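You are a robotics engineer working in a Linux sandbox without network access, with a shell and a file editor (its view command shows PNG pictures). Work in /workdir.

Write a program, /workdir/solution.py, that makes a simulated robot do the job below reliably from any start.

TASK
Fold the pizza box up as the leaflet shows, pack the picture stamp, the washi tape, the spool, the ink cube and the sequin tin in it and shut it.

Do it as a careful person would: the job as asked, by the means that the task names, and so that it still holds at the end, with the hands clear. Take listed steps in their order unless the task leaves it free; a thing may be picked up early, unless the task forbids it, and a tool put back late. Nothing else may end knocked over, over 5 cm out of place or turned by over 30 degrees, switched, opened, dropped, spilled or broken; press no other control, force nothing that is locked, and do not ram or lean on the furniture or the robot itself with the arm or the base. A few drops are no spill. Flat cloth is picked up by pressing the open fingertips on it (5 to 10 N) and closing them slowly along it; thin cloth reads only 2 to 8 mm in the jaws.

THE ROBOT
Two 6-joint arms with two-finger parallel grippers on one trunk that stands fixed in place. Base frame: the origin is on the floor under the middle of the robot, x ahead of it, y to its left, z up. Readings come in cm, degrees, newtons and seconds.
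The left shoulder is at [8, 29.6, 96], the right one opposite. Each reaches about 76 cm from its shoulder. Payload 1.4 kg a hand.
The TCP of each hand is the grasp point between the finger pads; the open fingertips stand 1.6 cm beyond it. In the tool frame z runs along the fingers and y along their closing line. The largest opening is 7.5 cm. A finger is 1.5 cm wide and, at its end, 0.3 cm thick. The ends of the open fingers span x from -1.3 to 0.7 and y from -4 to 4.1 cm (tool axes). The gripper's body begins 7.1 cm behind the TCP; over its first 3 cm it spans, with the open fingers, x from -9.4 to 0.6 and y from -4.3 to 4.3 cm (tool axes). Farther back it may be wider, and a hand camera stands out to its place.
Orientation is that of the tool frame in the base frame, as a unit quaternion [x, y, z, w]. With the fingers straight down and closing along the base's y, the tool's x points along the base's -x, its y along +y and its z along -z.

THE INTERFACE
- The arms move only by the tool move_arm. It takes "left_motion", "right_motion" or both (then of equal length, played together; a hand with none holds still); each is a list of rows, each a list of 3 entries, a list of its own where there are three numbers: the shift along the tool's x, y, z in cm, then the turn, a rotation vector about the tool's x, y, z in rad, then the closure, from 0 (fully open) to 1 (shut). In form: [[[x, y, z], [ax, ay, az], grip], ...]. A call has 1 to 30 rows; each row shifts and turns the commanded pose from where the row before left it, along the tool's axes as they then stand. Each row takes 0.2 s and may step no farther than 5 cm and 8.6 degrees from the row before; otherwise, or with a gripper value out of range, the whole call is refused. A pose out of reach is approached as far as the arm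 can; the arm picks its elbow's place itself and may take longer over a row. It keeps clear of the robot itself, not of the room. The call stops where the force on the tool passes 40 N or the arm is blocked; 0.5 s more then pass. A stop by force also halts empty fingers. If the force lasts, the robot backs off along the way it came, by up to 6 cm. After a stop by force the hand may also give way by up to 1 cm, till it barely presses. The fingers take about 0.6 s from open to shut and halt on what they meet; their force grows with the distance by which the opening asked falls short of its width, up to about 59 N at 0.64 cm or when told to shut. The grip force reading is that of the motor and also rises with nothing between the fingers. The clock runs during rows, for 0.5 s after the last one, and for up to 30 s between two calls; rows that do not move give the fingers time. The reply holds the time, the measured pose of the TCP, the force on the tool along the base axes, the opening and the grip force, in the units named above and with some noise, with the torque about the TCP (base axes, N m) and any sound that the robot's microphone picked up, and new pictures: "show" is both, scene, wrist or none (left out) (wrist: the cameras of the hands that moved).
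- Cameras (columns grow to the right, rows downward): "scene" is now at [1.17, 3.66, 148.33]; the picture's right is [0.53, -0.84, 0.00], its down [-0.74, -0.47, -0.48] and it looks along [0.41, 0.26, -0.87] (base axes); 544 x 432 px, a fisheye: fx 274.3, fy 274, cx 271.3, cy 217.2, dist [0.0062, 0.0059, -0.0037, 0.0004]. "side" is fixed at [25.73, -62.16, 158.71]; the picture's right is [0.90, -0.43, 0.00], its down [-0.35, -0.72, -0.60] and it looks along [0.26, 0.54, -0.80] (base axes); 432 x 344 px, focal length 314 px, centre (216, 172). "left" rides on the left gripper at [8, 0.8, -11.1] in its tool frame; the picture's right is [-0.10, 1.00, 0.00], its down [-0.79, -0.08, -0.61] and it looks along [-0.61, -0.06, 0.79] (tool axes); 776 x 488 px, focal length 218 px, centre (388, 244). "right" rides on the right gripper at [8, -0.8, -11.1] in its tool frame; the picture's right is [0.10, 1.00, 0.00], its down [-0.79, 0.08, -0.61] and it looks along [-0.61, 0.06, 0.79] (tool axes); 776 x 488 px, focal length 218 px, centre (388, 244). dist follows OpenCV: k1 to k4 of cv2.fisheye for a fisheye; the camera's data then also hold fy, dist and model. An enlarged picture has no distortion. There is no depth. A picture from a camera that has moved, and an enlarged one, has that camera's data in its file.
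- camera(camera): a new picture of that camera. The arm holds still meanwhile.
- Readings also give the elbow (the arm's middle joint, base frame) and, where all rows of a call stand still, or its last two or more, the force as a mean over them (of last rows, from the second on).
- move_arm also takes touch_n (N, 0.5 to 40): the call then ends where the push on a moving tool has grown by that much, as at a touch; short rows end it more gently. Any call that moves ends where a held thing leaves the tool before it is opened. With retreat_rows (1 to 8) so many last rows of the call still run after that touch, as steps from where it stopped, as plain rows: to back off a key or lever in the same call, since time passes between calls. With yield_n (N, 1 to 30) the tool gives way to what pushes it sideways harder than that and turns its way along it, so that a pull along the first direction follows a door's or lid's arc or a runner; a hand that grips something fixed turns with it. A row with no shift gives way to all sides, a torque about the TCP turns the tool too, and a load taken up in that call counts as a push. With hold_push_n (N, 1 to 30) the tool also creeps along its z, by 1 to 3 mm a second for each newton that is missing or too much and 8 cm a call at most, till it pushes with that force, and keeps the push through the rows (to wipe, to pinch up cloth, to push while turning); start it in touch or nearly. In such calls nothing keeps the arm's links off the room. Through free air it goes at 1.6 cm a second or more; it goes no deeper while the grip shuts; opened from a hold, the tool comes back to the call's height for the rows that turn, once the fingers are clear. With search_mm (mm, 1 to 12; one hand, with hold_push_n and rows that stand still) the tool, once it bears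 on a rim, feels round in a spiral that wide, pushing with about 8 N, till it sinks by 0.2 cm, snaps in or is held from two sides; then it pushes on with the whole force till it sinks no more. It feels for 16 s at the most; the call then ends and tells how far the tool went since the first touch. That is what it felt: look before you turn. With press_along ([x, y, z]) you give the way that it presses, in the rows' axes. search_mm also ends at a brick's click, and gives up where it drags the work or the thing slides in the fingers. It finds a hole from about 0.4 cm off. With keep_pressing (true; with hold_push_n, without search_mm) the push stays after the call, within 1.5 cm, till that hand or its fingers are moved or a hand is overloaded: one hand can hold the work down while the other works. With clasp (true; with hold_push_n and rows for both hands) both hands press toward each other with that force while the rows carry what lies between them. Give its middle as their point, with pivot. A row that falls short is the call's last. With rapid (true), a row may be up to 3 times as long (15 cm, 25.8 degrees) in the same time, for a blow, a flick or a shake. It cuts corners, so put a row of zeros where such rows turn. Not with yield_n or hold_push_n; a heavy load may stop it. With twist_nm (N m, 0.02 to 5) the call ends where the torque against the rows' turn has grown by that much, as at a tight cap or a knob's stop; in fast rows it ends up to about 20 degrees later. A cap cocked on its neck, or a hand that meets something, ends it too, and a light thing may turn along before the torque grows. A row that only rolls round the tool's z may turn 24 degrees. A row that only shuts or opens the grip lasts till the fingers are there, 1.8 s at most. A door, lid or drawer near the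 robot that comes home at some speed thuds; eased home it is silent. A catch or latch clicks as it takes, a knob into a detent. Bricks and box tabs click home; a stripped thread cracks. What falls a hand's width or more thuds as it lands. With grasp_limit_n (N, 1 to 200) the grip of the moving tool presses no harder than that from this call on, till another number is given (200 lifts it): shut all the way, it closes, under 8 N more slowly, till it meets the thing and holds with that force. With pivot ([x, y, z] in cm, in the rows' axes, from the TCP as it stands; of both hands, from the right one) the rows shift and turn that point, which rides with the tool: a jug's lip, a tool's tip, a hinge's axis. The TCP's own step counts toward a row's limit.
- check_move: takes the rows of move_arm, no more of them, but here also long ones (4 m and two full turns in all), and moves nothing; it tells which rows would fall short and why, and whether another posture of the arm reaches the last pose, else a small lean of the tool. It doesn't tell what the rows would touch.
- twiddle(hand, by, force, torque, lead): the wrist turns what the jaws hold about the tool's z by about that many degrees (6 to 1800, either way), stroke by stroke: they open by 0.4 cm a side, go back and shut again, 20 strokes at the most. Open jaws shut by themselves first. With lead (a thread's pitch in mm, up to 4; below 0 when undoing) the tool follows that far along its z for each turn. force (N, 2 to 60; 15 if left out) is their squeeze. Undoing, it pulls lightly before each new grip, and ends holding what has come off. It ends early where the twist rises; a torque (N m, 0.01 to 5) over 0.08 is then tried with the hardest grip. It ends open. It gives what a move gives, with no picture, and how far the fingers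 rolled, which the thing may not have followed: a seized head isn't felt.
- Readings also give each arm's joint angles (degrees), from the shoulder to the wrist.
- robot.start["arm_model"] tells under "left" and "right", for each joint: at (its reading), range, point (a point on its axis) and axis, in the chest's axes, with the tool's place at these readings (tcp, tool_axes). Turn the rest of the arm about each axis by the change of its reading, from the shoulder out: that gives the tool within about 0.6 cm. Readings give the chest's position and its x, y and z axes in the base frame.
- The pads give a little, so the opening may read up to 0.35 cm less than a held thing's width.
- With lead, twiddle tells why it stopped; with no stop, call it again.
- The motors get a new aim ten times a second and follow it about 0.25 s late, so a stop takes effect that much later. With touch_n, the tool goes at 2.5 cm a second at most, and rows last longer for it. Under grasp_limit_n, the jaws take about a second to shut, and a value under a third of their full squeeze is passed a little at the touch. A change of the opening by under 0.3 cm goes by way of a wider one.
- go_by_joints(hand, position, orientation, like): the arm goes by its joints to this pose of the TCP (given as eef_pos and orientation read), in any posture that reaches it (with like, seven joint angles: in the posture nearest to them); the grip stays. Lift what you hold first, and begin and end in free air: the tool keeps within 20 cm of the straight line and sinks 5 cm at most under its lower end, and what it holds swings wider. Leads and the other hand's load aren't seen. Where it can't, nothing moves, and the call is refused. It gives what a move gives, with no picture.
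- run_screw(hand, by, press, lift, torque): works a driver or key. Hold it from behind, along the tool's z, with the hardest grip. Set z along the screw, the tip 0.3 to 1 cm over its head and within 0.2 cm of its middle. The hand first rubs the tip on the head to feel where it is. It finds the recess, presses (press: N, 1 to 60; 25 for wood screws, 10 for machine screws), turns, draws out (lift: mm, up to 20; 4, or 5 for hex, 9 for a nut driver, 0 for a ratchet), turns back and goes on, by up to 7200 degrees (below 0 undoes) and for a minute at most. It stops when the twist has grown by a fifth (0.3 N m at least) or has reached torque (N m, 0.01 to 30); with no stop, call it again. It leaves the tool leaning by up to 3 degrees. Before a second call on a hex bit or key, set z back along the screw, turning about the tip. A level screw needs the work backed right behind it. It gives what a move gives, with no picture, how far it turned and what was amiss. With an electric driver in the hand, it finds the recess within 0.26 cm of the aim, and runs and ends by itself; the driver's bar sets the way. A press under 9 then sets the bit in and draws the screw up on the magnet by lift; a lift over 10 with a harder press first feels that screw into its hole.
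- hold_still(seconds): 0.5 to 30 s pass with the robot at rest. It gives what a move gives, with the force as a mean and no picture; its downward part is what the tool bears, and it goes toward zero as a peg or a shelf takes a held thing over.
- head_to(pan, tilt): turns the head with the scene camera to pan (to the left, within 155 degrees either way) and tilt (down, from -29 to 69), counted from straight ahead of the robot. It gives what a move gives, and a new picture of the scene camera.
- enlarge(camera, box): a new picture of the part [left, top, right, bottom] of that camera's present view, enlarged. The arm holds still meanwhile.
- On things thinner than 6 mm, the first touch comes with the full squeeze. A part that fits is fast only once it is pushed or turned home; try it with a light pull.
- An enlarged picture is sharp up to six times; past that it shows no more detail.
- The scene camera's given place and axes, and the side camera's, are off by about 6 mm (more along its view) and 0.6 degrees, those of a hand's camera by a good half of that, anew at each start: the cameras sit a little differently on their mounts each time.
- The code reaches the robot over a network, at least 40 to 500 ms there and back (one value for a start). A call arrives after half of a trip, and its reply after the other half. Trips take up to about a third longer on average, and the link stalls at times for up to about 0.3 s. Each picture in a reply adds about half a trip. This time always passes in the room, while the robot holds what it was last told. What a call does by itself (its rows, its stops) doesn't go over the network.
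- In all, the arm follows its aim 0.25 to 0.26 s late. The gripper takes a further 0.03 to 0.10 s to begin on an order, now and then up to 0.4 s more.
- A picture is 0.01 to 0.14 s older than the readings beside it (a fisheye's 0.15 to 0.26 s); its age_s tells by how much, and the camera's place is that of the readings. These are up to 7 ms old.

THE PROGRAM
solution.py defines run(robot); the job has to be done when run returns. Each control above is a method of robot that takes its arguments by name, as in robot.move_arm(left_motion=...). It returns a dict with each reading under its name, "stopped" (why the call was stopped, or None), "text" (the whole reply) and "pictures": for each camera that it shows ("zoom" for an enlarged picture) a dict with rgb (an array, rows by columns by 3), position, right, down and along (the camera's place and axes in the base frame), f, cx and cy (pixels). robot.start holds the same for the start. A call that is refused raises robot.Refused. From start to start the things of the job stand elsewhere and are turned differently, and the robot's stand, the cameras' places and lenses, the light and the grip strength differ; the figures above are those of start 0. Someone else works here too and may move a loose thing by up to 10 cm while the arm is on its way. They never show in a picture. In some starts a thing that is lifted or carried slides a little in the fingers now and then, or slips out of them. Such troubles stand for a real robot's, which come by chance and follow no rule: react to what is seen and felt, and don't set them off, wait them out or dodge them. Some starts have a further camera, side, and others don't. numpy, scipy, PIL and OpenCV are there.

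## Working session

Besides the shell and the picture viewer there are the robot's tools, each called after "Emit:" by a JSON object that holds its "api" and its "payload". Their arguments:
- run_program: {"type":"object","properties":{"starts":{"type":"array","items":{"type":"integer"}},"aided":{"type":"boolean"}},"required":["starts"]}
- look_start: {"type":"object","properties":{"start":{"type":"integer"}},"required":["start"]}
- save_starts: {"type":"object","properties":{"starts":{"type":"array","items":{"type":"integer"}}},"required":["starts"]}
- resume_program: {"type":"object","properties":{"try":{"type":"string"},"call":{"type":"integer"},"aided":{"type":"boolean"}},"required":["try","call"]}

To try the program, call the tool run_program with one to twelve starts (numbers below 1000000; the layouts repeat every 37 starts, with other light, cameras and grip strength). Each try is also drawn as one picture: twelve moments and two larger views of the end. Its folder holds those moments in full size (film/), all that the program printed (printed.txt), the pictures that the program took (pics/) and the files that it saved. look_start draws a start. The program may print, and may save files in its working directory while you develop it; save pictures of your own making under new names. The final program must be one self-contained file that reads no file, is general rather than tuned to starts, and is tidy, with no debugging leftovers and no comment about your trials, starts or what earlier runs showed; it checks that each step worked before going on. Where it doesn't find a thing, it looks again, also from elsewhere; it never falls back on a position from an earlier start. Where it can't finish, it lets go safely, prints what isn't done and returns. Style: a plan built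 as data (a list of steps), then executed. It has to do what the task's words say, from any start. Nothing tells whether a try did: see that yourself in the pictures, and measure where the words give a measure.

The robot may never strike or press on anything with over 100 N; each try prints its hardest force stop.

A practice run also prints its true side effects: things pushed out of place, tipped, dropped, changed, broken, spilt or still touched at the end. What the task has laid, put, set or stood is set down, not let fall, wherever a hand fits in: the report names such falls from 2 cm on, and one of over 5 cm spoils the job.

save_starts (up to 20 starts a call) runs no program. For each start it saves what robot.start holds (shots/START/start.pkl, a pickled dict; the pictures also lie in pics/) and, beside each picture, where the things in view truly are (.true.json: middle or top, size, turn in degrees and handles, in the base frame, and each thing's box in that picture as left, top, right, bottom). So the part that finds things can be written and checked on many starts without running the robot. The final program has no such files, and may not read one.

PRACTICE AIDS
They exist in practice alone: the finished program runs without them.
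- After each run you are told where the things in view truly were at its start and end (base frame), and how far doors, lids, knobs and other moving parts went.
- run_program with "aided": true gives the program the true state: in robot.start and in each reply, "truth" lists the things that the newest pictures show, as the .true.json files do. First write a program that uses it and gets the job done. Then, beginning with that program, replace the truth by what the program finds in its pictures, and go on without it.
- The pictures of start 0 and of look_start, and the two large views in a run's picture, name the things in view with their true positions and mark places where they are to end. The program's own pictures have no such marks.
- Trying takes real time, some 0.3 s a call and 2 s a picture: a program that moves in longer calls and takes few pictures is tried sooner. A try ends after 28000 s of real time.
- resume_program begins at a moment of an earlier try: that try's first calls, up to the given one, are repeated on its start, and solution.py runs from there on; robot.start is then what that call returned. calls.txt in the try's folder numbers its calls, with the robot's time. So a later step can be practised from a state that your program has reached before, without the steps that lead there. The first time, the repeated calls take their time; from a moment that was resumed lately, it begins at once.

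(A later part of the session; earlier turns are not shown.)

Emit:
{"api": "run_program", "payload": {"starts": [28,29,30,31,32,33,36,26,34,27,21,1], "aided": true}}

```text
start 28: the program ran to its end; ended at 1613 s after 719 calls; force stops 0; side effects: none; picture: runs/101_start28/film.png
truly, at the start (base frame, cm): pizza box middle [32.5, -17.8, 74.1], turned -167.0 degrees; picture stamp middle [42.7, 16.6, 75.9], turned -173.0 degrees; pizza box inside top [32.6, -17.9, 74.3], turned -167.0 degrees; washi tape middle [43.1, 7.4, 75.7], turned -179.0 degrees; spool middle [35.6, 11.8, 76.3], turned -179.0 degrees; ink cube middle [35.2, 21.4, 75.8], turned 172.0 degrees; sequin tin middle [42.5, 25.8, 75.9], turned -179.0 degrees; goods board middle [39.3, 16.5, 74.4], turned -179.0 degrees; pizza box wall top middle [29.5, -4.0, 74.1], turned to -0.0 degrees (shut 90.0, open 0.0); pizza box front wall middle [30.1, -6.8, 74.1], turned to -0.0 degrees (shut 90.0, open 0.0); pizza box inner wall middle [28.8, -1.2, 74.1], turned to -0.0 degrees (shut 90.0, open 0.0); pizza box right front ear middle [19.6, -9.1, 74.1], turned to -0.0 degrees (shut 90.0, open 0.0); pizza box left front ear middle [40.5, -4.4, 74.1], turned to -0.0 degrees (shut 90.0, open 0.0); pizza box right side middle [22.1, -20.1, 74.1], turned to 0.0 degrees (shut 90.0, open 0.0); pizza box left side middle [43.0, -15.4, 74.1], turned to -0.0 degrees (shut 90.0, open 0.0); yellow napkin middle [68.0, 29.1, 76.3], its own corners [[63.3, 30.5, 74.0], [60.3, 25.6, 79.2], [78.0, 26.9, 76.8], [72.1, 25.5, 74.0]], 20% lying open
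truly, at the end (base frame, cm): pizza box middle [34.1, -11.4, 74.1], turned -170.0 degrees; picture stamp middle [31.8, -15.4, 75.4], turned 101.0 degrees; pizza box inside top [34.2, -11.5, 74.3], turned -170.0 degrees; washi tape middle [38.1, -16.5, 75.2], turned -125.0 degrees; spool middle [36.9, -10.7, 75.8], turned 131.0 degrees; ink cube middle [36.5, -6.3, 75.3], turned 99.0 degrees; sequin tin middle [30.7, -8.9, 75.4], turned 101.0 degrees; pizza box right back ear middle [30.3, -20.5, 76.7], turned to 89.6 degrees (shut 90.0, open 0.0); pizza box back wall middle [35.6, -20.0, 76.7], turned to 87.6 degrees (shut 90.0, open 0.0); pizza box left back ear middle [40.8, -18.7, 76.7], turned to 89.4 degrees (shut 90.0, open 0.0); goods board middle [39.4, 16.5, 74.4], turned -179.0 degrees; pizza box lid middle [34.3, -12.1, 79.1], turned to 93.2 degrees (shut 90.0, open 0.0); pizza box right lid wing middle [26.6, -13.1, 77.2], turned to 88.9 degrees (shut 90.0, open 0.0); pizza box right side middle [26.1, -12.7, 76.7], turned to 89.4 degrees (shut 90.0, open 0.0); pizza box left lid wing middle [41.8, -10.4, 77.2], turned to 89.9 degrees (shut 90.0, open 0.0); pizza box left side middle [42.2, -10.0, 76.7], turned to 89.4 degrees (shut 90.0, open 0.0)
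truly, parts that move: pizza box wall top turns from 90 (shut) to 0 (open) degrees: -0 at the start, -0.1 to 97.1 on the way, 86.9 at the end; pizza box front wall turns from 90 (shut) to 0 (open) degrees: -0 at the start, -3.3 to 90.5 on the way, 89.5 at the end; pizza box inner wall turns from 90 (shut) to 0 (open) degrees: -0 at the start, -0.3 to 108.8 on the way, 93.6 at the end; pizza box right front ear turns from 90 (shut) to 0 (open) degrees: -0 at the start, -28.1 to 155.5 on the way, 89.6 at the end; pizza box left front ear turns from 90 (shut) to 0 (open) degrees: -0 at the start, -33.8 to 155.1 on the way, 89.6 at the end; pizza box right side turns from 90 (shut) to 0 (open) degrees: 0 at the start, 0 to 148.4 on the way, 89.4 at the end; pizza box left side turns from 90 (shut) to 0 (open) degrees: -0 at the start, -0 to 149.9 on the way, 89.4 at the end; pizza box back wall turns from 90 (shut) to 0 (open) degrees: -0 at the start, -6.3 to 90.5 on the way, 87.6 at the end

start 29: the program ran to its end; ended at 1642 s after 800 calls; force stops 1, the hardest at 40 N; side effects: none; picture: runs/101_start29/film.png
truly, at the start (base frame, cm): pizza box middle [43.7, -7.5, 74.1], turned 173.0 degrees; picture stamp middle [50.9, 18.0, 75.9], turned 86.0 degrees; pizza box inside top [43.7, -7.6, 74.3], turned 173.0 degrees; washi tape middle [41.8, 19.4, 75.7], turned 80.0 degrees; spool middle [47.6, 25.9, 76.3], turned 80.0 degrees; ink cube middle [57.1, 24.4, 75.8], turned 71.0 degrees; sequin tin middle [59.9, 16.4, 75.9], turned 80.0 degrees; pizza box right side middle [33.1, -6.2, 74.1], turned to -0.0 degrees (shut 90.0, open 0.0); pizza box right front ear middle [34.5, 5.0, 74.1], turned to -0.0 degrees (shut 90.0, open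 0.0); pizza box right back ear middle [31.7, -17.2, 74.1], turned to 0.0 degrees (shut 90.0, open 0.0); goods board middle [51.5, 21.4, 74.4], turned 80.0 degrees; pizza box inner wall middle [45.8, 9.4, 74.1], turned to -0.0 degrees (shut 90.0, open 0.0); pizza box front wall middle [45.1, 3.7, 74.1], turned to -0.0 degrees (shut 90.0, open 0.0); pizza box wall top middle [45.5, 6.5, 74.1], turned to -0.0 degrees (shut 90.0, open 0.0); pizza box back wall middle [42.4, -18.6, 74.1], turned to -0.0 degrees (shut 90.0, open 0.0); pizza box right lid wing middle [31.4, -28.4, 74.1], turned to 0.0 degrees (shut 90.0, open 0.0)
truly, at the end (base frame, cm): pizza box middle [41.1, -8.3, 74.1], turned -172.0 degrees; picture stamp middle [38.6, -12.7, 75.4], turned 98.0 degrees; pizza box inside top [41.1, -8.4, 74.3], turned -172.0 degrees; washi tape middle [44.8, -13.1, 75.2], turned 14.0 degrees; spool middle [43.7, -8.8, 75.8], turned -1.0 degrees; ink cube middle [43.5, -4.4, 75.3], turned 7.0 degrees; sequin tin middle [37.6, -6.3, 75.4], turned 43.0 degrees; pizza box right back ear middle [37.0, -17.3, 76.7], turned to 89.6 degrees (shut 90.0, open 0.0); pizza box back wall middle [42.4, -16.9, 76.7], turned to 87.6 degrees (shut 90.0, open 0.0); pizza box left back ear middle [47.5, -15.8, 76.7], turned to 89.5 degrees (shut 90.0, open 0.0); goods board middle [51.4, 21.3, 74.4], turned 80.0 degrees; pizza box right lid wing middle [33.5, -9.8, 77.0], turned to 89.6 degrees (shut 90.0, open 0.0); pizza box right side middle [33.0, -9.5, 76.7], turned to 89.5 degrees (shut 90.0, open 0.0); pizza box lid middle [41.2, -9.0, 79.0], turned to 94.0 degrees (shut 90.0, open 0.0); pizza box left lid wing middle [48.5, -7.6, 77.0], turned to 97.1 degrees (shut 90.0,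 open 0.0); pizza box left side middle [49.1, -7.1, 76.7], turned to 90.5 degrees (shut 90.0, open 0.0)
truly, parts that move: pizza box right side turns from 90 (shut) to 0 (open) degrees: -0 at the start, -0.1 to 148.6 on the way, 89.5 at the end; pizza box right front ear turns from 90 (shut) to 0 (open) degrees: -0 at the start, -29 to 156.3 on the way, 89.6 at the end; pizza box right back ear turns from 90 (shut) to 0 (open) degrees: 0 at the start, -29.5 to 162.2 on the way, 89.6 at the end; pizza box inner wall turns from 90 (shut) to 0 (open) degrees: -0 at the start, -0.2 to 110.1 on the way, 91.8 at the end; pizza box front wall turns from 90 (shut) to 0 (open) degrees: -0 at the start, -4.1 to 90.5 on the way, 89.5 at the end; pizza box wall top turns from 90 (shut) to 0 (open) degrees: -0 at the start, -0.2 to 98 on the way, 88.7 at the end; pizza box back wall turns from 90 (shut) to 0 (open) degrees: -0 at the start, -2.2 to 90.5 on the way, 87.6 at the end; pizza box right lid wing turns from 90 (shut) to 0 (open) degrees: 0 at the start, 0 to 154.6 on the way, 89.6 at the end

start 30: the program ran to its end; ended at 1815 s after 743 calls; force stops 1, the hardest at 40 N; side effects: none; picture: runs/101_start30/film.png
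truly, at the start (base frame, cm): pizza box middle [46.7, -8.8, 74.1], turned -175.0 degrees; picture stamp middle [44.9, 22.8, 75.9], turned 82.0 degrees; pizza box inside top [46.7, -8.9, 74.3], turned -175.0 degrees; washi tape middle [36.0, 24.9, 75.7], turned 76.0 degrees; spool middle [42.3, 30.9, 76.3], turned 76.0 degrees; ink cube middle [51.6, 28.7, 75.8], turned 67.0 degrees; sequin tin middle [53.8, 20.5, 75.9], turned 76.0 degrees; pizza box right side middle [36.0, -9.7, 74.1], turned to -0.0 degrees (shut 90.0, open 0.0); pizza box right front ear middle [35.1, 1.5, 74.1], turned to -0.0 degrees (shut 90.0, open 0.0); goods board middle [45.8, 26.1, 74.4], turned 76.0 degrees; pizza box right back ear middle [37.0, -20.8, 74.1], turned to 0.0 degrees (shut 90.0, open 0.0); pizza box inner wall middle [45.2, 8.1, 74.1], turned to -0.0 degrees (shut 90.0, open 0.0); pizza box front wall middle [45.7, 2.4, 74.1], turned to -0.0 degrees (shut 90.0, open 0.0); pizza box wall top middle [45.5, 5.3, 74.1], turned to -0.0 degrees (shut 90.0, open 0.0); pizza box back wall middle [47.7, -20.0, 74.1], turned to -0.0 degrees (shut 90.0, open 0.0); pizza box right lid wing middle [39.0, -31.8, 74.1], turned to 0.0 degrees (shut 90.0, open 0.0)
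truly, at the end (base frame, cm): pizza box middle [39.9, -3.4, 74.1], turned -172.0 degrees; picture stamp middle [37.3, -7.6, 75.4], turned 97.0 degrees; pizza box inside top [40.0, -3.5, 74.3], turned -172.0 degrees; washi tape middle [43.6, -8.5, 75.2], turned -25.0 degrees; spool middle [42.7, -4.1, 75.8], turned 20.0 degrees; ink cube middle [42.4, 0.6, 75.3], turned 8.0 degrees; sequin tin middle [36.7, -1.2, 75.4], turned 6.0 degrees; goods board middle [45.8, 26.1, 74.4], turned 76.0 degrees; pizza box right back ear middle [35.8, -12.3, 76.7], turned to 89.7 degrees (shut 90.0, open 0.0); pizza box back wall middle [41.1, -12.1, 76.7], turned to 87.6 degrees (shut 90.0, open 0.0); pizza box left back ear middle [46.3, -10.9, 76.7], turned to 89.4 degrees (shut 90.0, open 0.0); pizza box right lid wing middle [32.4, -4.8, 77.1], turned to 89.8 degrees (shut 90.0, open 0.0); blue napkin middle [64.4, -55.7, 76.4], its own corners [[69.9, -50.1, 77.9], [63.5, -51.1, 75.3], [59.2, -66.0, 77.3], [72.2, -58.5, 75.4]], 25% lying open; pizza box lid middle [40.0, -4.1, 79.1], turned to 93.5 degrees (shut 90.0, open 0.0); pizza box right side middle [31.8, -4.4, 76.7], turned to 89.5 degrees (shut 90.0, open 0.0); pizza box wall top middle [38.8, 4.9, 79.3], turned to 87.8 degrees (shut 90.0, open 0.0)
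truly, parts that move: pizza box right side turns from 90 (shut) to 0 (open) degrees: -0 at the start, -0 to 148.6 on the way, 89.5 at the end; pizza box right front ear turns from 90 (shut) to 0 (open) degrees: -0 at the start, -28.5 to 155.6 on the way, 89.6 at the end; pizza box right back ear turns from 90 (shut) to 0 (open) degrees: 0 at the start, -29 to 161.7 on the way, 89.7 at the end; pizza box inner wall turns from 90 (shut) to 0 (open) degrees: -0 at the start, -0.2 to 109.2 on the way, 92.7 at the end; pizza box front wall turns from 90 (shut) to 0 (open) degrees: -0 at the start, -4.1 to 90.5 on the way, 89.5 at the end; pizza box wall top turns from 90 (shut) to 0 (open) degrees: -0 at the start, -0.2 to 96.9 on the way, 87.8 at the end; pizza box back wall turns from 90 (shut) to 0 (open) degrees: -0 at the start, -1.5 to 90.5 on the way, 87.6 at the end; pizza box right lid wing turns from 90 (shut) to 0 (open) degrees: 0 at the start, 0 to 157.4 on the way, 89.8 at the end

start 31: the program ran to its end; ended at 1600 s after 775 calls; force stops 1, the hardest at 40 N; side effects: none; picture: runs/101_start31/film.png
truly, at the start (base frame, cm): pizza box middle [42.2, -17.1, 74.1], turned 177.0 degrees; picture stamp middle [45.4, 30.0, 75.9], turned 3.0 degrees; pizza box inside top [42.2, -17.3, 74.3], turned 177.0 degrees; washi tape middle [45.7, 39.2, 75.7], turned -3.0 degrees; spool middle [52.9, 34.2, 76.3], turned -3.0 degrees; ink cube middle [52.6, 24.6, 75.8], turned -12.0 degrees; sequin tin middle [45.0, 20.8, 75.9], turned -3.0 degrees; pizza box right front ear middle [32.1, -5.3, 74.1], turned to -0.0 degrees (shut 90.0, open 0.0); pizza box right side middle [31.5, -16.6, 74.1], turned to -0.0 degrees (shut 90.0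, open 0.0); pizza box wall top middle [42.9, -3.0, 74.1], turned to -0.0 degrees (shut 90.0, open 0.0); pizza box front wall middle [42.7, -5.9, 74.1], turned to -0.0 degrees (shut 90.0, open 0.0); pizza box inner wall middle [43.0, -0.2, 74.1], turned to -0.0 degrees (shut 90.0, open 0.0); pizza box right back ear middle [30.9, -27.7, 74.1], turned to 0.0 degrees (shut 90.0, open 0.0); pizza box left front ear middle [53.4, -6.4, 74.1], turned to -0.0 degrees (shut 90.0, open 0.0); goods board middle [48.8, 29.8, 74.4], turned -3.0 degrees; pizza box back wall middle [41.6, -28.3, 74.1], turned to -0.0 degrees (shut 90.0, open 0.0)
truly, at the end (base frame, cm): pizza box middle [37.0, -11.3, 74.1], turned -164.0 degrees; picture stamp middle [35.1, -15.9, 75.4], turned -74.0 degrees; pizza box inside top [37.0, -11.5, 74.3], turned -164.0 degrees; washi tape middle [41.4, -15.5, 75.2], turned -92.0 degrees; spool middle [39.8, -11.1, 75.8], turned -79.0 degrees; ink cube middle [38.9, -6.7, 75.3], turned -72.0 degrees; sequin tin middle [33.6, -9.7, 75.4], turned -63.0 degrees; pizza box right back ear middle [34.3, -20.8, 76.7], turned to 89.5 degrees (shut 90.0, open 0.0); pizza box back wall middle [39.5, -19.7, 76.7], turned to 87.6 degrees (shut 90.0, open 0.0); goods board middle [48.8, 29.8, 74.4], turned -3.0 degrees; pizza box left back ear middle [44.5, -17.8, 76.7], turned to 89.4 degrees (shut 90.0, open 0.0); pizza box right lid wing middle [29.7, -13.9, 77.0], turned to 90.0 degrees (shut 90.0, open 0.0); pizza box right side middle [29.2, -13.6, 76.7], turned to 89.8 degrees (shut 90.0, open 0.0); pizza box lid middle [37.2, -12.0, 79.0], turned to 94.1 degrees (shut 90.0, open 0.0); pizza box left lid wing middle [44.5, -9.5, 77.0], turned to 90.0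 degrees (shut 90.0, open 0.0); pizza box left side middle [44.8, -9.0, 76.7], turned to 89.5 degrees (shut 90.0, open 0.0)
truly, parts that move: pizza box right front ear turns from 90 (shut) to 0 (open) degrees: -0 at the start, -48.8 to 156 on the way, 89.6 at the end; pizza box right side turns from 90 (shut) to 0 (open) degrees: -0 at the start, -0.2 to 154 on the way, 89.8 at the end; pizza box wall top turns from 90 (shut) to 0 (open) degrees: -0 at the start, -0.1 to 97.1 on the way, 90 at the end; pizza box front wall turns from 90 (shut) to 0 (open) degrees: -0 at the start, -0.7 to 90.5 on the way, 89.5 at the end; pizza box inner wall turns from 90 (shut) to 0 (open) degrees: -0 at the start, -0.3 to 108.9 on the way, 90.4 at the end; pizza box right back ear turns from 90 (shut) to 0 (open) degrees: 0 at the start, -49.2 to 162.2 on the way, 89.5 at the end; pizza box left front ear turns from 90 (shut) to 0 (open) degrees: -0 at the start, -30.7 to 149.4 on the way, 89.6 at the end; pizza box back wall turns from 90 (shut) to 0 (open) degrees: -0 at the start, -1.1 to 90.5 on the way, 87.6 at the end

start 32: the program ran to its end; ended at 1482 s after 998 calls; force stops 0; side effects: none; picture: runs/101_start32/film.png
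truly, at the start (base frame, cm): pizza box middle [47.4, -13.6, 74.1], turned -174.0 degrees; picture stamp middle [43.7, 23.0, 75.9], turned 126.0 degrees; pizza box inside top [47.4, -13.8, 74.3], turned -174.0 degrees; washi tape middle [35.8, 18.2, 75.7], turned 120.0 degrees; spool middle [36.1, 26.9, 76.3], turned 120.0 degrees; ink cube middle [44.3, 31.9, 75.8], turned 111.0 degrees; sequin tin middle [51.7, 27.6, 75.9], turned 120.0 degrees; pizza box right front ear middle [35.5, -3.6, 74.1], turned to -0.0 degrees (shut 90.0, open 0.0); pizza box right side middle [36.8, -14.8, 74.1], turned to -0.0 degrees (shut 90.0, open 0.0); goods board middle [42.0, 25.9, 74.4], turned 120.0 degrees; pizza box front wall middle [46.2, -2.5, 74.1], turned to -0.0 degrees (shut 90.0, open 0.0); pizza box wall top middle [45.9, 0.4, 74.1], turned to -0.0 degrees (shut 90.0, open 0.0); pizza box inner wall middle [45.5, 3.2, 74.1], turned to -0.0 degrees (shut 90.0, open 0.0); pizza box right back ear middle [38.0, -25.9, 74.1], turned to 0.0 degrees (shut 90.0, open 0.0); pizza box back wall middle [48.7, -24.8, 74.1], turned to -0.0 degrees (shut 90.0, open 0.0); pizza box left front ear middle [56.8, -1.3, 74.1], turned to -0.0 degrees (shut 90.0, open 0.0)
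truly, at the end (base frame, cm): pizza box middle [40.3, -9.9, 74.1], turned -167.0 degrees; picture stamp middle [43.7, 23.0, 75.9], turned 126.0 degrees; pizza box inside top [40.4, -10.0, 74.3], turned -167.0 degrees; washi tape middle [35.8, 18.2, 75.7], turned 120.0 degrees; spool middle [36.1, 26.9, 76.3], turned 120.0 degrees; ink cube middle [44.3, 31.9, 75.8], turned 111.0 degrees; sequin tin middle [51.7, 27.6, 75.9], turned 120.0 degrees; pizza box right lid wing middle [35.9, -33.7, 74.2], turned to 0.1 degrees (shut 90.0, open 0.0); pizza box lid flap middle [47.5, -41.2, 74.2], turned to 0.0 degrees (shut 90.0, open 0.0); pizza box right back ear middle [34.3, -22.7, 76.6], turned to -0.1 degrees (shut 90.0, open 0.0); pizza box lid middle [45.2, -31.2, 74.1], turned to -0.0 degrees (shut 90.0, open 0.0); goods board middle [42.0, 25.9, 74.4], turned 120.0 degrees; pizza box back wall middle [42.8, -20.8, 74.1], turned to 0.0 degrees (shut 90.0, open 0.0); pizza box left lid wing middle [54.8, -29.4, 74.2], turned to 0.2 degrees (shut 90.0, open 0.0); pizza box right side middle [31.8, -11.8, 76.6], turned to 76.4 degrees (shut 90.0, open 0.0); pizza box left back ear middle [53.3, -18.4, 74.2], turned to 0.9 degrees (shut 90.0, open 0.0)
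truly, parts that move: pizza box right front ear turns from 90 (shut) to 0 (open) degrees: -0 at the start, -7.3 to 0.3 on the way, -0.2 at the end; pizza box right side turns from 90 (shut) to 0 (open) degrees: -0 at the start, -0.2 to 138.1 on the way, 76.4 at the end; pizza box front wall turns from 90 (shut) to 0 (open) degrees: -0 at the start, -0 to 0.6 on the way, 0.1 at the end; pizza box wall top turns from 90 (shut) to 0 (open) degrees: -0 at the start, -0.1 to -0 on the way, -0.1 at the end; pizza box inner wall turns from 90 (shut) to 0 (open) degrees: -0 at the start, -0.1 to -0 on the way, -0.1 at the end; pizza box right back ear turns from 90 (shut) to 0 (open) degrees: 0 at the start, -7.3 to 0.8 on the way, -0.1 at the end; pizza box back wall turns from 90 (shut) to 0 (open) degrees: -0 at the start, -0.3 to 0.3 on the way, 0 at the end; pizza box left front ear turns from 90 (shut) to 0 (open) degrees: -0 at the start, -0 to 0.4 on the way, 0.3 at the end

start 33: the program ran to its end; ended at 1906 s after 801 calls; force stops 1, the hardest at 40 N; side effects: none; picture: runs/101_start33/film.png
truly, at the start (base frame, cm): pizza box middle [37.6, -12.9, 74.1], turned 160.0 degrees; picture stamp middle [42.7, 22.1, 75.9], turned -11.0 degrees; pizza box inside top [37.6, -13.1, 74.3], turned 160.0 degrees; washi tape middle [45.3, 31.0, 75.7], turned -17.0 degrees; spool middle [51.0, 24.4, 76.3], turned -17.0 degrees; ink cube middle [48.3, 15.2, 75.8], turned -26.0 degrees; sequin tin middle [40.0, 13.3, 75.9], turned -17.0 degrees; pizza box right side middle [27.5, -9.3, 74.1], turned to -0.0 degrees (shut 90.0, open 0.0); pizza box right front ear middle [31.3, 1.3, 74.1], turned to -0.0 degrees (shut 90.0, open 0.0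); pizza box front wall middle [41.4, -2.4, 74.1], turned to -0.0 degrees (shut 90.0, open 0.0); pizza box wall top middle [42.4, 0.4, 74.1], turned to -0.0 degrees (shut 90.0, open 0.0); pizza box right back ear middle [23.8, -19.8, 74.1], turned to 0.0 degrees (shut 90.0, open 0.0); pizza box back wall middle [33.8, -23.5, 74.1], turned to -0.0 degrees (shut 90.0, open 0.0); pizza box inner wall middle [43.3, 3.0, 74.1], turned to -0.0 degrees (shut 90.0, open 0.0); pizza box left side middle [47.7, -16.5, 74.1], turned to -0.0 degrees (shut 90.0, open 0.0); pizza box left front ear middle [51.5, -5.9, 74.1], turned to -0.0 degrees (shut 90.0, open 0.0)
truly, at the end (base frame, cm): pizza box middle [35.8, -11.5, 74.1], turned -171.0 degrees; picture stamp middle [33.2, -15.5, 75.4], turned -81.0 degrees; pizza box inside top [35.9, -11.7, 74.3], turned -171.0 degrees; washi tape middle [39.7, -16.0, 75.2], turned -99.0 degrees; spool middle [38.4, -11.1, 75.8], turned -107.0 degrees; ink cube middle [38.3, -7.2, 75.3], turned -170.0 degrees; sequin tin middle [32.4, -9.1, 75.4], turned -70.0 degrees; pizza box right back ear middle [32.0, -20.6, 76.7], turned to 89.4 degrees (shut 90.0, open 0.0); pizza box back wall middle [37.3, -20.2, 76.7], turned to 87.6 degrees (shut 90.0, open 0.0); pizza box left back ear middle [42.5, -18.9, 76.7], turned to 89.6 degrees (shut 90.0, open 0.0); pizza box lid middle [36.0, -12.2, 79.2], turned to 93.0 degrees (shut 90.0, open 0.0); pizza box right lid wing middle [28.6, -13.1, 77.2], turned to 97.5 degrees (shut 90.0, open 0.0); pizza box right side middle [27.8, -12.9, 76.7], turned to 89.6 degrees (shut 90.0, open 0.0); goods board middle [46.0, 21.1, 74.4], turned -17.0 degrees; pizza box left lid wing middle [43.5, -10.7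, 77.2], turned to 89.5 degrees (shut 90.0, open 0.0); pizza box left side middle [43.9, -10.2, 76.7], turned to 89.4 degrees (shut 90.0, open 0.0)
truly, parts that move: pizza box right side turns from 90 (shut) to 0 (open) degrees: -0 at the start, -0 to 150.2 on the way, 89.6 at the end; pizza box right front ear turns from 90 (shut) to 0 (open) degrees: -0 at the start, -35.8 to 156 on the way, 89.6 at the end; pizza box front wall turns from 90 (shut) to 0 (open) degrees: -0 at the start, -1.6 to 90.5 on the way, 89.5 at the end; pizza box wall top turns from 90 (shut) to 0 (open) degrees: -0 at the start, -0.2 to 97.1 on the way, 87.5 at the end; pizza box right back ear turns from 90 (shut) to 0 (open) degrees: 0 at the start, -36.3 to 162.2 on the way, 89.4 at the end; pizza box back wall turns from 90 (shut) to 0 (open) degrees: -0 at the start, -0.7 to 90.5 on the way, 87.6 at the end; pizza box inner wall turns from 90 (shut) to 0 (open) degrees: -0 at the start, -0.2 to 109.4 on the way, 93 at the end; pizza box left side turns from 90 (shut) to 0 (open) degrees: -0 at the start, -0 to 149.4 on the way, 89.4 at the end

start 36: the program ran to its end; ended at 1650 s after 746 calls; force stops 0; side effects: none; picture: runs/101_start36/film.png
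truly, at the start (base frame, cm): pizza box middle [52.2, -11.2, 74.1], turned 157.0 degrees; picture stamp middle [47.2, 31.2, 75.9], turned -45.0 degrees; pizza box inside top [52.1, -11.4, 74.3], turned 157.0 degrees; washi tape middle [54.3, 37.1, 75.7], turned -51.0 degrees; spool middle [55.3, 28.4, 76.3], turned -51.0 degrees; ink cube middle [48.0, 22.3, 75.8], turned -60.0 degrees; sequin tin middle [40.1, 25.4, 75.9], turned -51.0 degrees; pizza box right side middle [42.3, -7.0, 74.1], turned to -0.0 degrees (shut 90.0, open 0.0); pizza box right back ear middle [37.9, -17.3, 74.1], turned to 0.0 degrees (shut 90.0, open 0.0); pizza box right front ear middle [46.8, 3.3, 74.1], turned to -0.0 degrees (shut 90.0, open 0.0); pizza box right lid wing middle [34.5, -27.8, 74.1], turned to 0.0 degrees (shut 90.0, open 0.0); pizza box back wall middle [47.7, -21.5, 74.1], turned to -0.0 degrees (shut 90.0, open 0.0); pizza box front wall middle [56.6, -0.9, 74.1], turned to -0.0 degrees (shut 90.0, open 0.0); pizza box wall top middle [57.7, 1.8, 74.1], turned to -0.0 degrees (shut 90.0, open 0.0); pizza box inner wall middle [58.9, 4.4, 74.1], turned to -0.0 degrees (shut 90.0, open 0.0); pizza box lid middle [43.5, -31.4, 74.1], turned to 0.0 degrees (shut 90.0, open 0.0)
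truly, at the end (base frame, cm): pizza box middle [38.9, -9.2, 74.1], turned -170.0 degrees; picture stamp middle [36.4, -13.8, 75.4], turned -79.0 degrees; pizza box inside top [39.0, -9.4, 74.3], turned -170.0 degrees; washi tape middle [42.7, -13.8, 75.2], turned -150.0 degrees; spool middle [41.6, -8.8, 75.8], turned -131.0 degrees; ink cube middle [40.9, -4.8, 75.3], turned -167.0 degrees; sequin tin middle [35.5, -7.1, 75.4], turned -131.0 degrees; pizza box right back ear middle [35.2, -18.4, 76.7], turned to 89.6 degrees (shut 90.0, open 0.0); pizza box back wall middle [40.5, -17.9, 76.7], turned to 87.6 degrees (shut 90.0, open 0.0); goods board middle [49.4, 28.5, 74.4], turned -51.0 degrees; pizza box left back ear middle [45.7, -16.5, 76.7], turned to 89.4 degrees (shut 90.0, open 0.0); pizza box right lid wing middle [31.4, -11.1, 77.0], turned to 89.9 degrees (shut 90.0, open 0.0); pizza box right side middle [30.9, -10.7, 76.7], turned to 89.5 degrees (shut 90.0, open 0.0); pizza box lid middle [39.1, -9.9, 79.0], turned to 93.9 degrees (shut 90.0, open 0.0); pizza box left lid wing middle [46.6, -8.3, 77.0], turned to 89.4 degrees (shut 90.0, open 0.0); pizza box left side middle [47.0, -7.7, 76.7], turned to 89.5 degrees (shut 90.0, open 0.0)
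truly, parts that move: pizza box right side turns from 90 (shut) to 0 (open) degrees: -0 at the start, -0 to 148.7 on the way, 89.5 at the end; pizza box right back ear turns from 90 (shut) to 0 (open) degrees: 0 at the start, -29.7 to 162 on the way, 89.6 at the end; pizza box right front ear turns from 90 (shut) to 0 (open) degrees: -0 at the start, -29.2 to 155.8 on the way, 89.6 at the end; pizza box right lid wing turns from 90 (shut) to 0 (open) degrees: 0 at the start, 0 to 162.5 on the way, 89.9 at the end; pizza box back wall turns from 90 (shut) to 0 (open) degrees: -0 at the start, -0.5 to 90.5 on the way, 87.6 at the end; pizza box front wall turns from 90 (shut) to 0 (open) degrees: -0 at the start, -4.3 to 90.5 on the way, 89.5 at the end; pizza box wall top turns from 90 (shut) to 0 (open) degrees: -0 at the start, -0.4 to 96.3 on the way, 88 at the end; pizza box inner wall turns from 90 (shut) to 0 (open) degrees: -0 at the start, -0 to 110.1 on the way, 92.5 at the end

start 26: the program ran to its end; ended at 1953 s after 788 calls; force stops 0; side effects: none; picture: runs/101_start26/film.png
truly, at the start (base frame, cm): pizza box middle [44.4, -19.8, 74.1], turned 163.0 degrees; picture stamp middle [48.5, 16.5, 75.9], turned -59.0 degrees; pizza box inside top [44.4, -20.0, 74.3], turned 163.0 degrees; washi tape middle [56.8, 20.5, 75.7], turned -65.0 degrees; spool middle [55.7, 11.8, 76.3], turned -65.0 degrees; ink cube middle [47.0, 7.6, 75.8], turned -74.0 degrees; sequin tin middle [40.1, 12.6, 75.9], turned -65.0 degrees; pizza box right side middle [34.2, -16.7, 74.1], turned to -0.0 degrees (shut 90.0, open 0.0); pizza box right front ear middle [37.4, -6.0, 74.1], turned to -0.0 degrees (shut 90.0, open 0.0); pizza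 box right back ear middle [31.0, -27.5, 74.1], turned to 0.0 degrees (shut 90.0, open 0.0); pizza box front wall middle [47.6, -9.0, 74.1], turned to -0.0 degrees (shut 90.0, open 0.0); pizza box back wall middle [41.2, -30.6, 74.1], turned to -0.0 degrees (shut 90.0, open 0.0); pizza box wall top middle [48.4, -6.3, 74.1], turned to -0.0 degrees (shut 90.0, open 0.0); pizza box inner wall middle [49.3, -3.5, 74.1], turned to -0.0 degrees (shut 90.0, open 0.0); pizza box left side middle [54.7, -22.8, 74.1], turned to -0.0 degrees (shut 90.0, open 0.0); pizza box left front ear middle [57.9, -12.1, 74.1], turned to -0.0 degrees (shut 90.0, open 0.0)
truly, at the end (base frame, cm): pizza box middle [39.8, -9.2, 74.1], turned -173.0 degrees; picture stamp middle [37.2, -13.1, 75.4], turned -83.0 degrees; pizza box inside top [39.8, -9.4, 74.3], turned -173.0 degrees; washi tape middle [43.6, -14.1, 75.2], turned -133.0 degrees; spool middle [42.4, -9.4, 75.8], turned -133.0 degrees; ink cube middle [42.4, -4.6, 75.3], turned 97.0 degrees; sequin tin middle [36.2, -6.5, 75.4], turned -119.0 degrees; pizza box right back ear middle [35.6, -18.2, 76.7], turned to 89.6 degrees (shut 90.0, open 0.0); pizza box back wall middle [40.9, -17.9, 76.7], turned to 87.6 degrees (shut 90.0, open 0.0); pizza box left back ear middle [46.1, -16.8, 76.7], turned to 89.6 degrees (shut 90.0, open 0.0); pizza box right lid wing middle [32.2, -10.6, 77.1], turned to 89.3 degrees (shut 90.0, open 0.0); pizza box lid middle [39.9, -9.9, 79.0], turned to 93.8 degrees (shut 90.0, open 0.0); pizza box right side middle [31.7, -10.2, 76.7], turned to 89.5 degrees (shut 90.0, open 0.0); goods board middle [49.9, 13.4, 74.4], turned -65.0 degrees; pizza box left lid wing middle [47.5, -8.7, 77.1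], turned to 89.4 degrees (shut 90.0, open 0.0); pizza box left side middle [47.9, -8.2, 76.7], turned to 89.5 degrees (shut 90.0, open 0.0)
truly, parts that move: pizza box right side turns from 90 (shut) to 0 (open) degrees: -0 at the start, -0 to 156.1 on the way, 89.5 at the end; pizza box right front ear turns from 90 (shut) to 0 (open) degrees: -0 at the start, -56.4 to 156.3 on the way, 89.6 at the end; pizza box right back ear turns from 90 (shut) to 0 (open) degrees: 0 at the start, -56.7 to 161.8 on the way, 89.6 at the end; pizza box front wall turns from 90 (shut) to 0 (open) degrees: -0 at the start, -0.4 to 90.5 on the way, 89.5 at the end; pizza box back wall turns from 90 (shut) to 0 (open) degrees: -0 at the start, -6.3 to 90.5 on the way, 87.6 at the end; pizza box wall top turns from 90 (shut) to 0 (open) degrees: -0 at the start, -0.2 to 96.8 on the way, 87.5 at the end; pizza box inner wall turns from 90 (shut) to 0 (open) degrees: -0 at the start, -0.4 to 106.9 on the way, 93 at the end; pizza box left side turns from 90 (shut) to 0 (open) degrees: -0 at the start, -0 to 149.6 on the way, 89.5 at the end

start 34: the program ran to its end; ended at 1603 s after 756 calls; force stops 1, the hardest at 40 N; side effects: none; picture: runs/101_start34/film.png
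truly, at the start (base frame, cm): pizza box middle [36.9, -29.0, 74.1], turned -170.0 degrees; picture stamp middle [34.0, 11.2, 75.9], turned -19.0 degrees; pizza box inside top [37.0, -29.2, 74.3], turned -170.0 degrees; washi tape middle [37.7, 19.7, 75.7], turned -25.0 degrees; spool middle [42.5, 12.4, 76.3], turned -25.0 degrees; ink cube middle [38.7, 3.6, 75.8], turned -34.0 degrees; sequin tin middle [30.2, 2.9, 75.9], turned -25.0 degrees; pizza box wall top middle [34.6, -15.1, 74.1], turned to -0.0 degrees (shut 90.0, open 0.0); pizza box inner wall middle [34.1, -12.3, 74.1], turned to -0.0 degrees (shut 90.0, open 0.0); pizza box right front ear middle [24.5, -19.7, 74.1], turned to -0.0 degrees (shut 90.0, open 0.0); pizza box front wall middle [35.1, -18.0, 74.1], turned to -0.0 degrees (shut 90.0, open 0.0); pizza box right side middle [26.4, -30.8, 74.1], turned to -0.0 degrees (shut 90.0, open 0.0); pizza box left front ear middle [45.6, -16.2, 74.1], turned to -0.0 degrees (shut 90.0, open 0.0); pizza box left side middle [47.5, -27.2, 74.1], turned to -0.0 degrees (shut 90.0, open 0.0); goods board middle [37.1, 9.8, 74.4], turned -25.0 degrees; pizza box right back ear middle [28.3, -41.8, 74.1], turned to 0.0 degrees (shut 90.0, open 0.0)
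truly, at the end (base frame, cm): pizza box middle [33.6, -16.3, 74.1], turned -171.0 degrees; picture stamp middle [31.1, -21.2, 75.4], turned 99.0 degrees; pizza box inside top [33.6, -16.5, 74.3], turned -171.0 degrees; washi tape middle [37.5, -21.0, 75.2], turned -150.0 degrees; spool middle [36.1, -16.5, 75.8], turned 119.0 degrees; ink cube middle [35.7, -12.1, 75.3], turned 9.0 degrees; sequin tin middle [29.6, -14.2, 75.4], turned 17.0 degrees; pizza box right back ear middle [29.7, -25.4, 76.7], turned to 89.5 degrees (shut 90.0, open 0.0); pizza box back wall middle [35.0, -25.0, 76.7], turned to 87.6 degrees (shut 90.0, open 0.0); pizza box left back ear middle [40.2, -23.7, 76.7], turned to 89.5 degrees (shut 90.0, open 0.0); pizza box lid middle [33.7, -17.0, 79.0], turned to 94.3 degrees (shut 90.0, open 0.0); pizza box right lid wing middle [26.0, -18.0, 77.0], turned to 89.9 degrees (shut 90.0, open 0.0); pizza box right side middle [25.5, -17.7, 76.7], turned to 89.6 degrees (shut 90.0, open 0.0); pizza box left lid wing middle [41.2, -15.5, 77.0], turned to 90.3 degrees (shut 90.0, open 0.0); pizza box left side middle [41.6, -15.0, 76.7], turned to 89.8 degrees (shut 90.0, open 0.0); purple t-shirt middle [60.2, 56.0, 76.0], its own corners (two of the hem, then the upper outer ends) [[55.5, 48.4, 74.2], [57.8, 58.5, 74.1], [53.8, 58.7, 74.1], [68.9, 45.1, 74.1]], the middle of its top edge [65.9, 61.3, 74.2], 28% lying open
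truly, parts that move: pizza box wall top turns from 90 (shut) to 0 (open) degrees: -0 at the start, -0.4 to 97.7 on the way, 88.3 at the end; pizza box inner wall turns from 90 (shut) to 0 (open) degrees: -0 at the start, -0 to 109.1 on the way, 92.2 at the end; pizza box right front ear turns from 90 (shut) to 0 (open) degrees: -0 at the start, -28.4 to 156.3 on the way, 89.6 at the end; pizza box front wall turns from 90 (shut) to 0 (open) degrees: -0 at the start, -6 to 90.5 on the way, 89.5 at the end; pizza box right side turns from 90 (shut) to 0 (open) degrees: -0 at the start, -0.1 to 148.5 on the way, 89.6 at the end; pizza box left front ear turns from 90 (shut) to 0 (open) degrees: -0 at the start, -39 to 151.4 on the way, 89.6 at the end; pizza box left side turns from 90 (shut) to 0 (open) degrees: -0 at the start, -0 to 151.2 on the way, 89.8 at the end; pizza box right back ear turns from 90 (shut) to 0 (open) degrees: 0 at the start, -28.9 to 162.7 on the way, 89.5 at the end

start 27: the program ran to its end; ended at 1564 s after 735 calls; force stops 0; side effects: none; picture: runs/101_start27/film.png
truly, at the start (base frame, cm): pizza box middle [39.0, -29.1, 74.1], turned -9.0 degrees; picture stamp middle [43.1, 23.3, 75.9], turned 64.0 degrees; pizza box inside top [39.1, -29.0, 74.3], turned -9.0 degrees; washi tape middle [35.2, 28.0, 75.7], turned 58.0 degrees; spool middle [43.0, 31.9, 76.3], turned 58.0 degrees; ink cube middle [51.3, 27.0, 75.8], turned 49.0 degrees; sequin tin middle [50.9, 18.5, 75.9], turned 58.0 degrees; pizza box left lid wing middle [32.8, -5.7, 74.1], turned to 0.0 degrees (shut 90.0, open 0.0); pizza box left back ear middle [30.1, -16.5, 74.1], turned to 0.0 degrees (shut 90.0, open 0.0); pizza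 box lid middle [42.3, -7.5, 74.1], turned to 0.0 degrees (shut 90.0, open 0.0); pizza box lid flap middle [43.8, 2.7, 74.1], turned to 0.0 degrees (shut 90.0, open 0.0); pizza box back wall middle [40.7, -18.0, 74.1], turned to -0.0 degrees (shut 90.0, open 0.0); pizza box left side middle [28.4, -27.5, 74.1], turned to -0.0 degrees (shut 90.0, open 0.0); goods board middle [44.9, 26.2, 74.4], turned 58.0 degrees; pizza box right lid wing middle [51.9, -8.6, 74.1], turned to 0.0 degrees (shut 90.0, open 0.0); pizza box right back ear middle [51.3, -19.7, 74.1], turned to 0.0 degrees (shut 90.0, open 0.0)
truly, at the end (base frame, cm): pizza box middle [39.0, -16.0, 74.1], turned -2.0 degrees; picture stamp middle [42.2, -12.1, 75.4], turned -92.0 degrees; pizza box inside top [39.0, -15.9, 74.3], turned -2.0 degrees; washi tape middle [36.2, -10.6, 75.2], turned -36.0 degrees; spool middle [36.5, -15.9, 75.8], turned -5.0 degrees; ink cube middle [35.7, -20.0, 75.3], turned -3.0 degrees; sequin tin middle [42.2, -18.8, 75.4], turned 9.0 degrees; pizza box wall top middle [38.6, -24.4, 79.3], turned to 87.6 degrees (shut 90.0, open 0.0); pizza box left front ear middle [33.4, -24.1, 76.7], turned to 89.6 degrees (shut 90.0, open 0.0); pizza box front wall middle [38.6, -24.7, 76.7], turned to 89.5 degrees (shut 90.0, open 0.0); pizza box inner wall middle [38.6, -24.0, 76.8], turned to 92.9 degrees (shut 90.0, open 0.0); pizza box lid flap middle [38.6, -23.6, 76.5], turned to 84.1 degrees (shut 90.0, open 0.0); pizza box right front ear middle [43.8, -24.6, 76.7], turned to 89.6 degrees (shut 90.0, open 0.0); goods board middle [44.9, 26.2, 74.4], turned 58.0 degrees; pizza box lid middle [39.0, -15.3, 78.9], turned to 94.2 degrees (shut 90.0, open 0.0); pizza box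 left side middle [30.8, -15.7, 76.7], turned to 89.6 degrees (shut 90.0, open 0.0)
truly, parts that move: pizza box left lid wing turns from 90 (shut) to 0 (open) degrees: 0 at the start, 0 to 147.4 on the way, 88 at the end; pizza box left back ear turns from 90 (shut) to 0 (open) degrees: 0 at the start, -32 to 162.2 on the way, 90.4 at the end; pizza box lid turns from 90 (shut) to 0 (open) degrees: 0 at the start, -0.4 to 94.2 on the way, 94.2 at the end; pizza box lid flap turns from 90 (shut) to 0 (open) degrees: 0 at the start, 0 to 115.7 on the way, 84.1 at the end; pizza box back wall turns from 90 (shut) to 0 (open) degrees: -0 at the start, -0.5 to 90.5 on the way, 88.3 at the end; pizza box left side turns from 90 (shut) to 0 (open) degrees: -0 at the start, -0 to 149.3 on the way, 89.6 at the end; pizza box right lid wing turns from 90 (shut) to 0 (open) degrees: 0 at the start, 0 to 163 on the way, 96.5 at the end; pizza box right back ear turns from 90 (shut) to 0 (open) degrees: 0 at the start, -36.3 to 161.3 on the way, 89.5 at the end

start 21: the program ran to its end; ended at 1693 s after 850 calls; force stops 2, the hardest at 40 N; side effects: none; picture: runs/101_start21/film.png
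truly, at the start (base frame, cm): pizza box middle [34.6, -15.0, 74.1], turned -171.0 degrees; picture stamp middle [50.0, 16.4, 75.9], turned -133.0 degrees; pizza box inside top [34.7, -15.2, 74.3], turned -171.0 degrees; washi tape middle [56.1, 9.6, 75.7], turned -139.0 degrees; spool middle [47.5, 8.3, 76.3], turned -139.0 degrees; ink cube middle [41.1, 15.4, 75.8], turned -148.0 degrees; sequin tin middle [44.0, 23.4, 75.9], turned -139.0 degrees; pizza box right front ear middle [22.3, -5.6, 74.1], turned to -0.0 degrees (shut 90.0, open 0.0); pizza box front wall middle [32.9, -3.9, 74.1], turned to -0.0 degrees (shut 90.0, open 0.0); pizza box wall top middle [32.4, -1.1, 74.1], turned to -0.0 degrees (shut 90.0, open 0.0); pizza box inner wall middle [32.0, 1.7, 74.1], turned to -0.0 degrees (shut 90.0, open 0.0); pizza box right side middle [24.1, -16.7, 74.1], turned to -0.0 degrees (shut 90.0, open 0.0); pizza box left front ear middle [43.4, -2.2, 74.1], turned to -0.0 degrees (shut 90.0, open 0.0); pizza box left side middle [45.2, -13.3, 74.1], turned to -0.0 degrees (shut 90.0, open 0.0); pizza box right back ear middle [25.8, -27.7, 74.1], turned to 0.0 degrees (shut 90.0, open 0.0); pizza box back wall middle [36.4, -26.1, 74.1], turned to -0.0 degrees (shut 90.0, open 0.0)
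truly, at the end (base frame, cm): pizza box middle [37.1, -12.0, 74.1], turned -167.0 degrees; picture stamp middle [35.0, -16.3, 75.4], turned 103.0 degrees; pizza box inside top [37.2, -12.2, 74.3], turned -167.0 degrees; washi tape middle [41.1, -16.0, 75.4], turned 120.0 degrees; spool middle [39.9, -12.2, 75.8], turned -31.0 degrees; ink cube middle [39.4, -7.7, 75.3], turned -77.0 degrees; sequin tin middle [33.7, -10.3, 75.4], turned 156.0 degrees; pizza box right back ear middle [33.8, -21.3, 76.7], turned to 89.5 degrees (shut 90.0, open 0.0); pizza box back wall middle [39.1, -20.6, 76.7], turned to 87.6 degrees (shut 90.0, open 0.0); pizza box left back ear middle [44.1, -19.0, 76.7], turned to 89.7 degrees (shut 90.0, open 0.0); pizza box right lid wing middle [30.0, -14.1, 77.1], turned to 97.7 degrees (shut 90.0, open 0.0); pizza box lid middle [37.3, -12.7, 79.1], turned to 93.5 degrees (shut 90.0, open 0.0); pizza box right side middle [29.1, -13.8, 76.7], turned to 89.5 degrees (shut 90.0, open 0.0); pizza box left lid wing middle [44.7, -10.7, 77.1], turned to 90.3 degrees (shut 90.0, open 0.0); pizza box left side middle [45.1, -10.2, 76.7], turned to 89.5 degrees (shut 90.0, open 0.0); goods board middle [47.4, 14.2, 74.4], turned -139.0 degrees
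truly, parts that move: pizza box right front ear turns from 90 (shut) to 0 (open) degrees: -0 at the start, -30 to 156.3 on the way, 89.6 at the end; pizza box front wall turns from 90 (shut) to 0 (open) degrees: -0 at the start, -2.7 to 90.5 on the way, 89.5 at the end; pizza box wall top turns from 90 (shut) to 0 (open) degrees: -0 at the start, -0.3 to 97.8 on the way, 86.2 at the end; pizza box inner wall turns from 90 (shut) to 0 (open) degrees: -0 at the start, -0.4 to 108.2 on the way, 94.3 at the end; pizza box right side turns from 90 (shut) to 0 (open) degrees: -0 at the start, -0.2 to 148.9 on the way, 89.5 at the end; pizza box left front ear turns from 90 (shut) to 0 (open) degrees: -0 at the start, -29.8 to 154.7 on the way, 89.6 at the end; pizza box left side turns from 90 (shut) to 0 (open) degrees: -0 at the start, -0 to 148.9 on the way, 89.5 at the end; pizza box right back ear turns from 90 (shut) to 0 (open) degrees: 0 at the start, -30.5 to 162.9 on the way, 89.5 at the end

start 1: the program ran to its end; ended at 1881 s after 889 calls; force stops 4, the hardest at 40 N; side effects: none; picture: runs/101_start1/film.png
truly, at the start (base frame, cm): pizza box middle [51.2, -23.7, 74.1], turned -6.0 degrees; picture stamp middle [51.0, 17.4, 75.9], turned 80.0 degrees; pizza box inside top [51.2, -23.5, 74.3], turned -6.0 degrees; washi tape middle [42.1, 19.7, 75.7], turned 74.0 degrees; spool middle [48.5, 25.6, 76.3], turned 74.0 degrees; ink cube middle [57.8, 23.2, 75.8], turned 65.0 degrees; sequin tin middle [59.8, 15.0, 75.9], turned 74.0 degrees; pizza box left back ear middle [41.6, -11.5, 74.1], turned to 0.0 degrees (shut 90.0, open 0.0); pizza box left lid wing middle [43.7, -0.6, 74.1], turned to 0.0 degrees (shut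 90.0, open 0.0); pizza box left side middle [40.5, -22.7, 74.1], turned to -0.0 degrees (shut 90.0, open 0.0); pizza box back wall middle [52.3, -12.5, 74.1], turned to -0.0 degrees (shut 90.0, open 0.0); pizza box lid middle [53.3, -1.9, 74.1], turned to 0.0 degrees (shut 90.0, open 0.0); pizza box left front ear middle [39.5, -33.8, 74.1], turned to -0.0 degrees (shut 90.0, open 0.0); pizza box lid flap middle [54.3, 8.3, 74.1], turned to 0.0 degrees (shut 90.0, open 0.0); pizza box right lid wing middle [63.0, -2.5, 74.1], turned to 0.0 degrees (shut 90.0, open 0.0); pizza box right back ear middle [62.9, -13.6, 74.1], turned to 0.0 degrees (shut 90.0, open 0.0)
truly, at the end (base frame, cm): pizza box middle [48.1, -16.3, 74.1], turned 20.0 degrees; picture stamp middle [49.8, -11.8, 75.4], turned 110.0 degrees; pizza box inside top [48.1, -16.2, 74.3], turned 20.0 degrees; washi tape middle [43.8, -12.5, 75.2], turned -55.0 degrees; spool middle [45.9, -17.8, 75.8], turned 8.0 degrees; ink cube middle [47.0, -22.1, 75.3], turned 21.0 degrees; sequin tin middle [52.0, -18.6, 75.4], turned 50.0 degrees; pizza box left front ear middle [46.1, -26.0, 76.7], turned to 89.6 degrees (shut 90.0, open 0.0); pizza box left side middle [40.5, -19.2, 76.7], turned to 89.5 degrees (shut 90.0, open 0.0); pizza box wall top middle [51.0, -24.2, 79.3], turned to 88.2 degrees (shut 90.0, open 0.0); pizza box left lid wing middle [40.7, -18.6, 77.1], turned to 88.4 degrees (shut 90.0, open 0.0); pizza box front wall middle [51.1, -24.5, 76.7], turned to 89.5 degrees (shut 90.0, open 0.0); pizza box inner wall middle [50.9, -23.9, 76.8], turned to 92.3 degrees (shut 90.0, open 0.0); pizza box lid flap middle [50.7, -23.5, 76.8], turned to 84.8 degrees (shut 90.0, open 0.0); pizza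 box lid middle [47.9, -15.7, 79.1], turned to 93.6 degrees (shut 90.0, open 0.0); pizza box right front ear middle [55.9, -22.4, 76.7], turned to 89.6 degrees (shut 90.0, open 0.0)
truly, parts that move: pizza box left back ear turns from 90 (shut) to 0 (open) degrees: 0 at the start, -43.2 to 162.3 on the way, 90.1 at the end; pizza box left lid wing turns from 90 (shut) to 0 (open) degrees: 0 at the start, 0 to 149 on the way, 88.4 at the end; pizza box left side turns from 90 (shut) to 0 (open) degrees: -0 at the start, -0 to 152.2 on the way, 89.5 at the end; pizza box back wall turns from 90 (shut) to 0 (open) degrees: -0 at the start, -2.1 to 90.5 on the way, 88 at the end; pizza box lid turns from 90 (shut) to 0 (open) degrees: 0 at the start, -1.4 to 93.6 on the way, 93.6 at the end; pizza box left front ear turns from 90 (shut) to 0 (open) degrees: -0 at the start, -42.8 to 156.2 on the way, 89.6 at the end; pizza box lid flap turns from 90 (shut) to 0 (open) degrees: 0 at the start, 0 to 114.7 on the way, 84.8 at the end; pizza box right lid wing turns from 90 (shut) to 0 (open) degrees: 0 at the start, 0 to 158.6 on the way, 90.3 at the end
```

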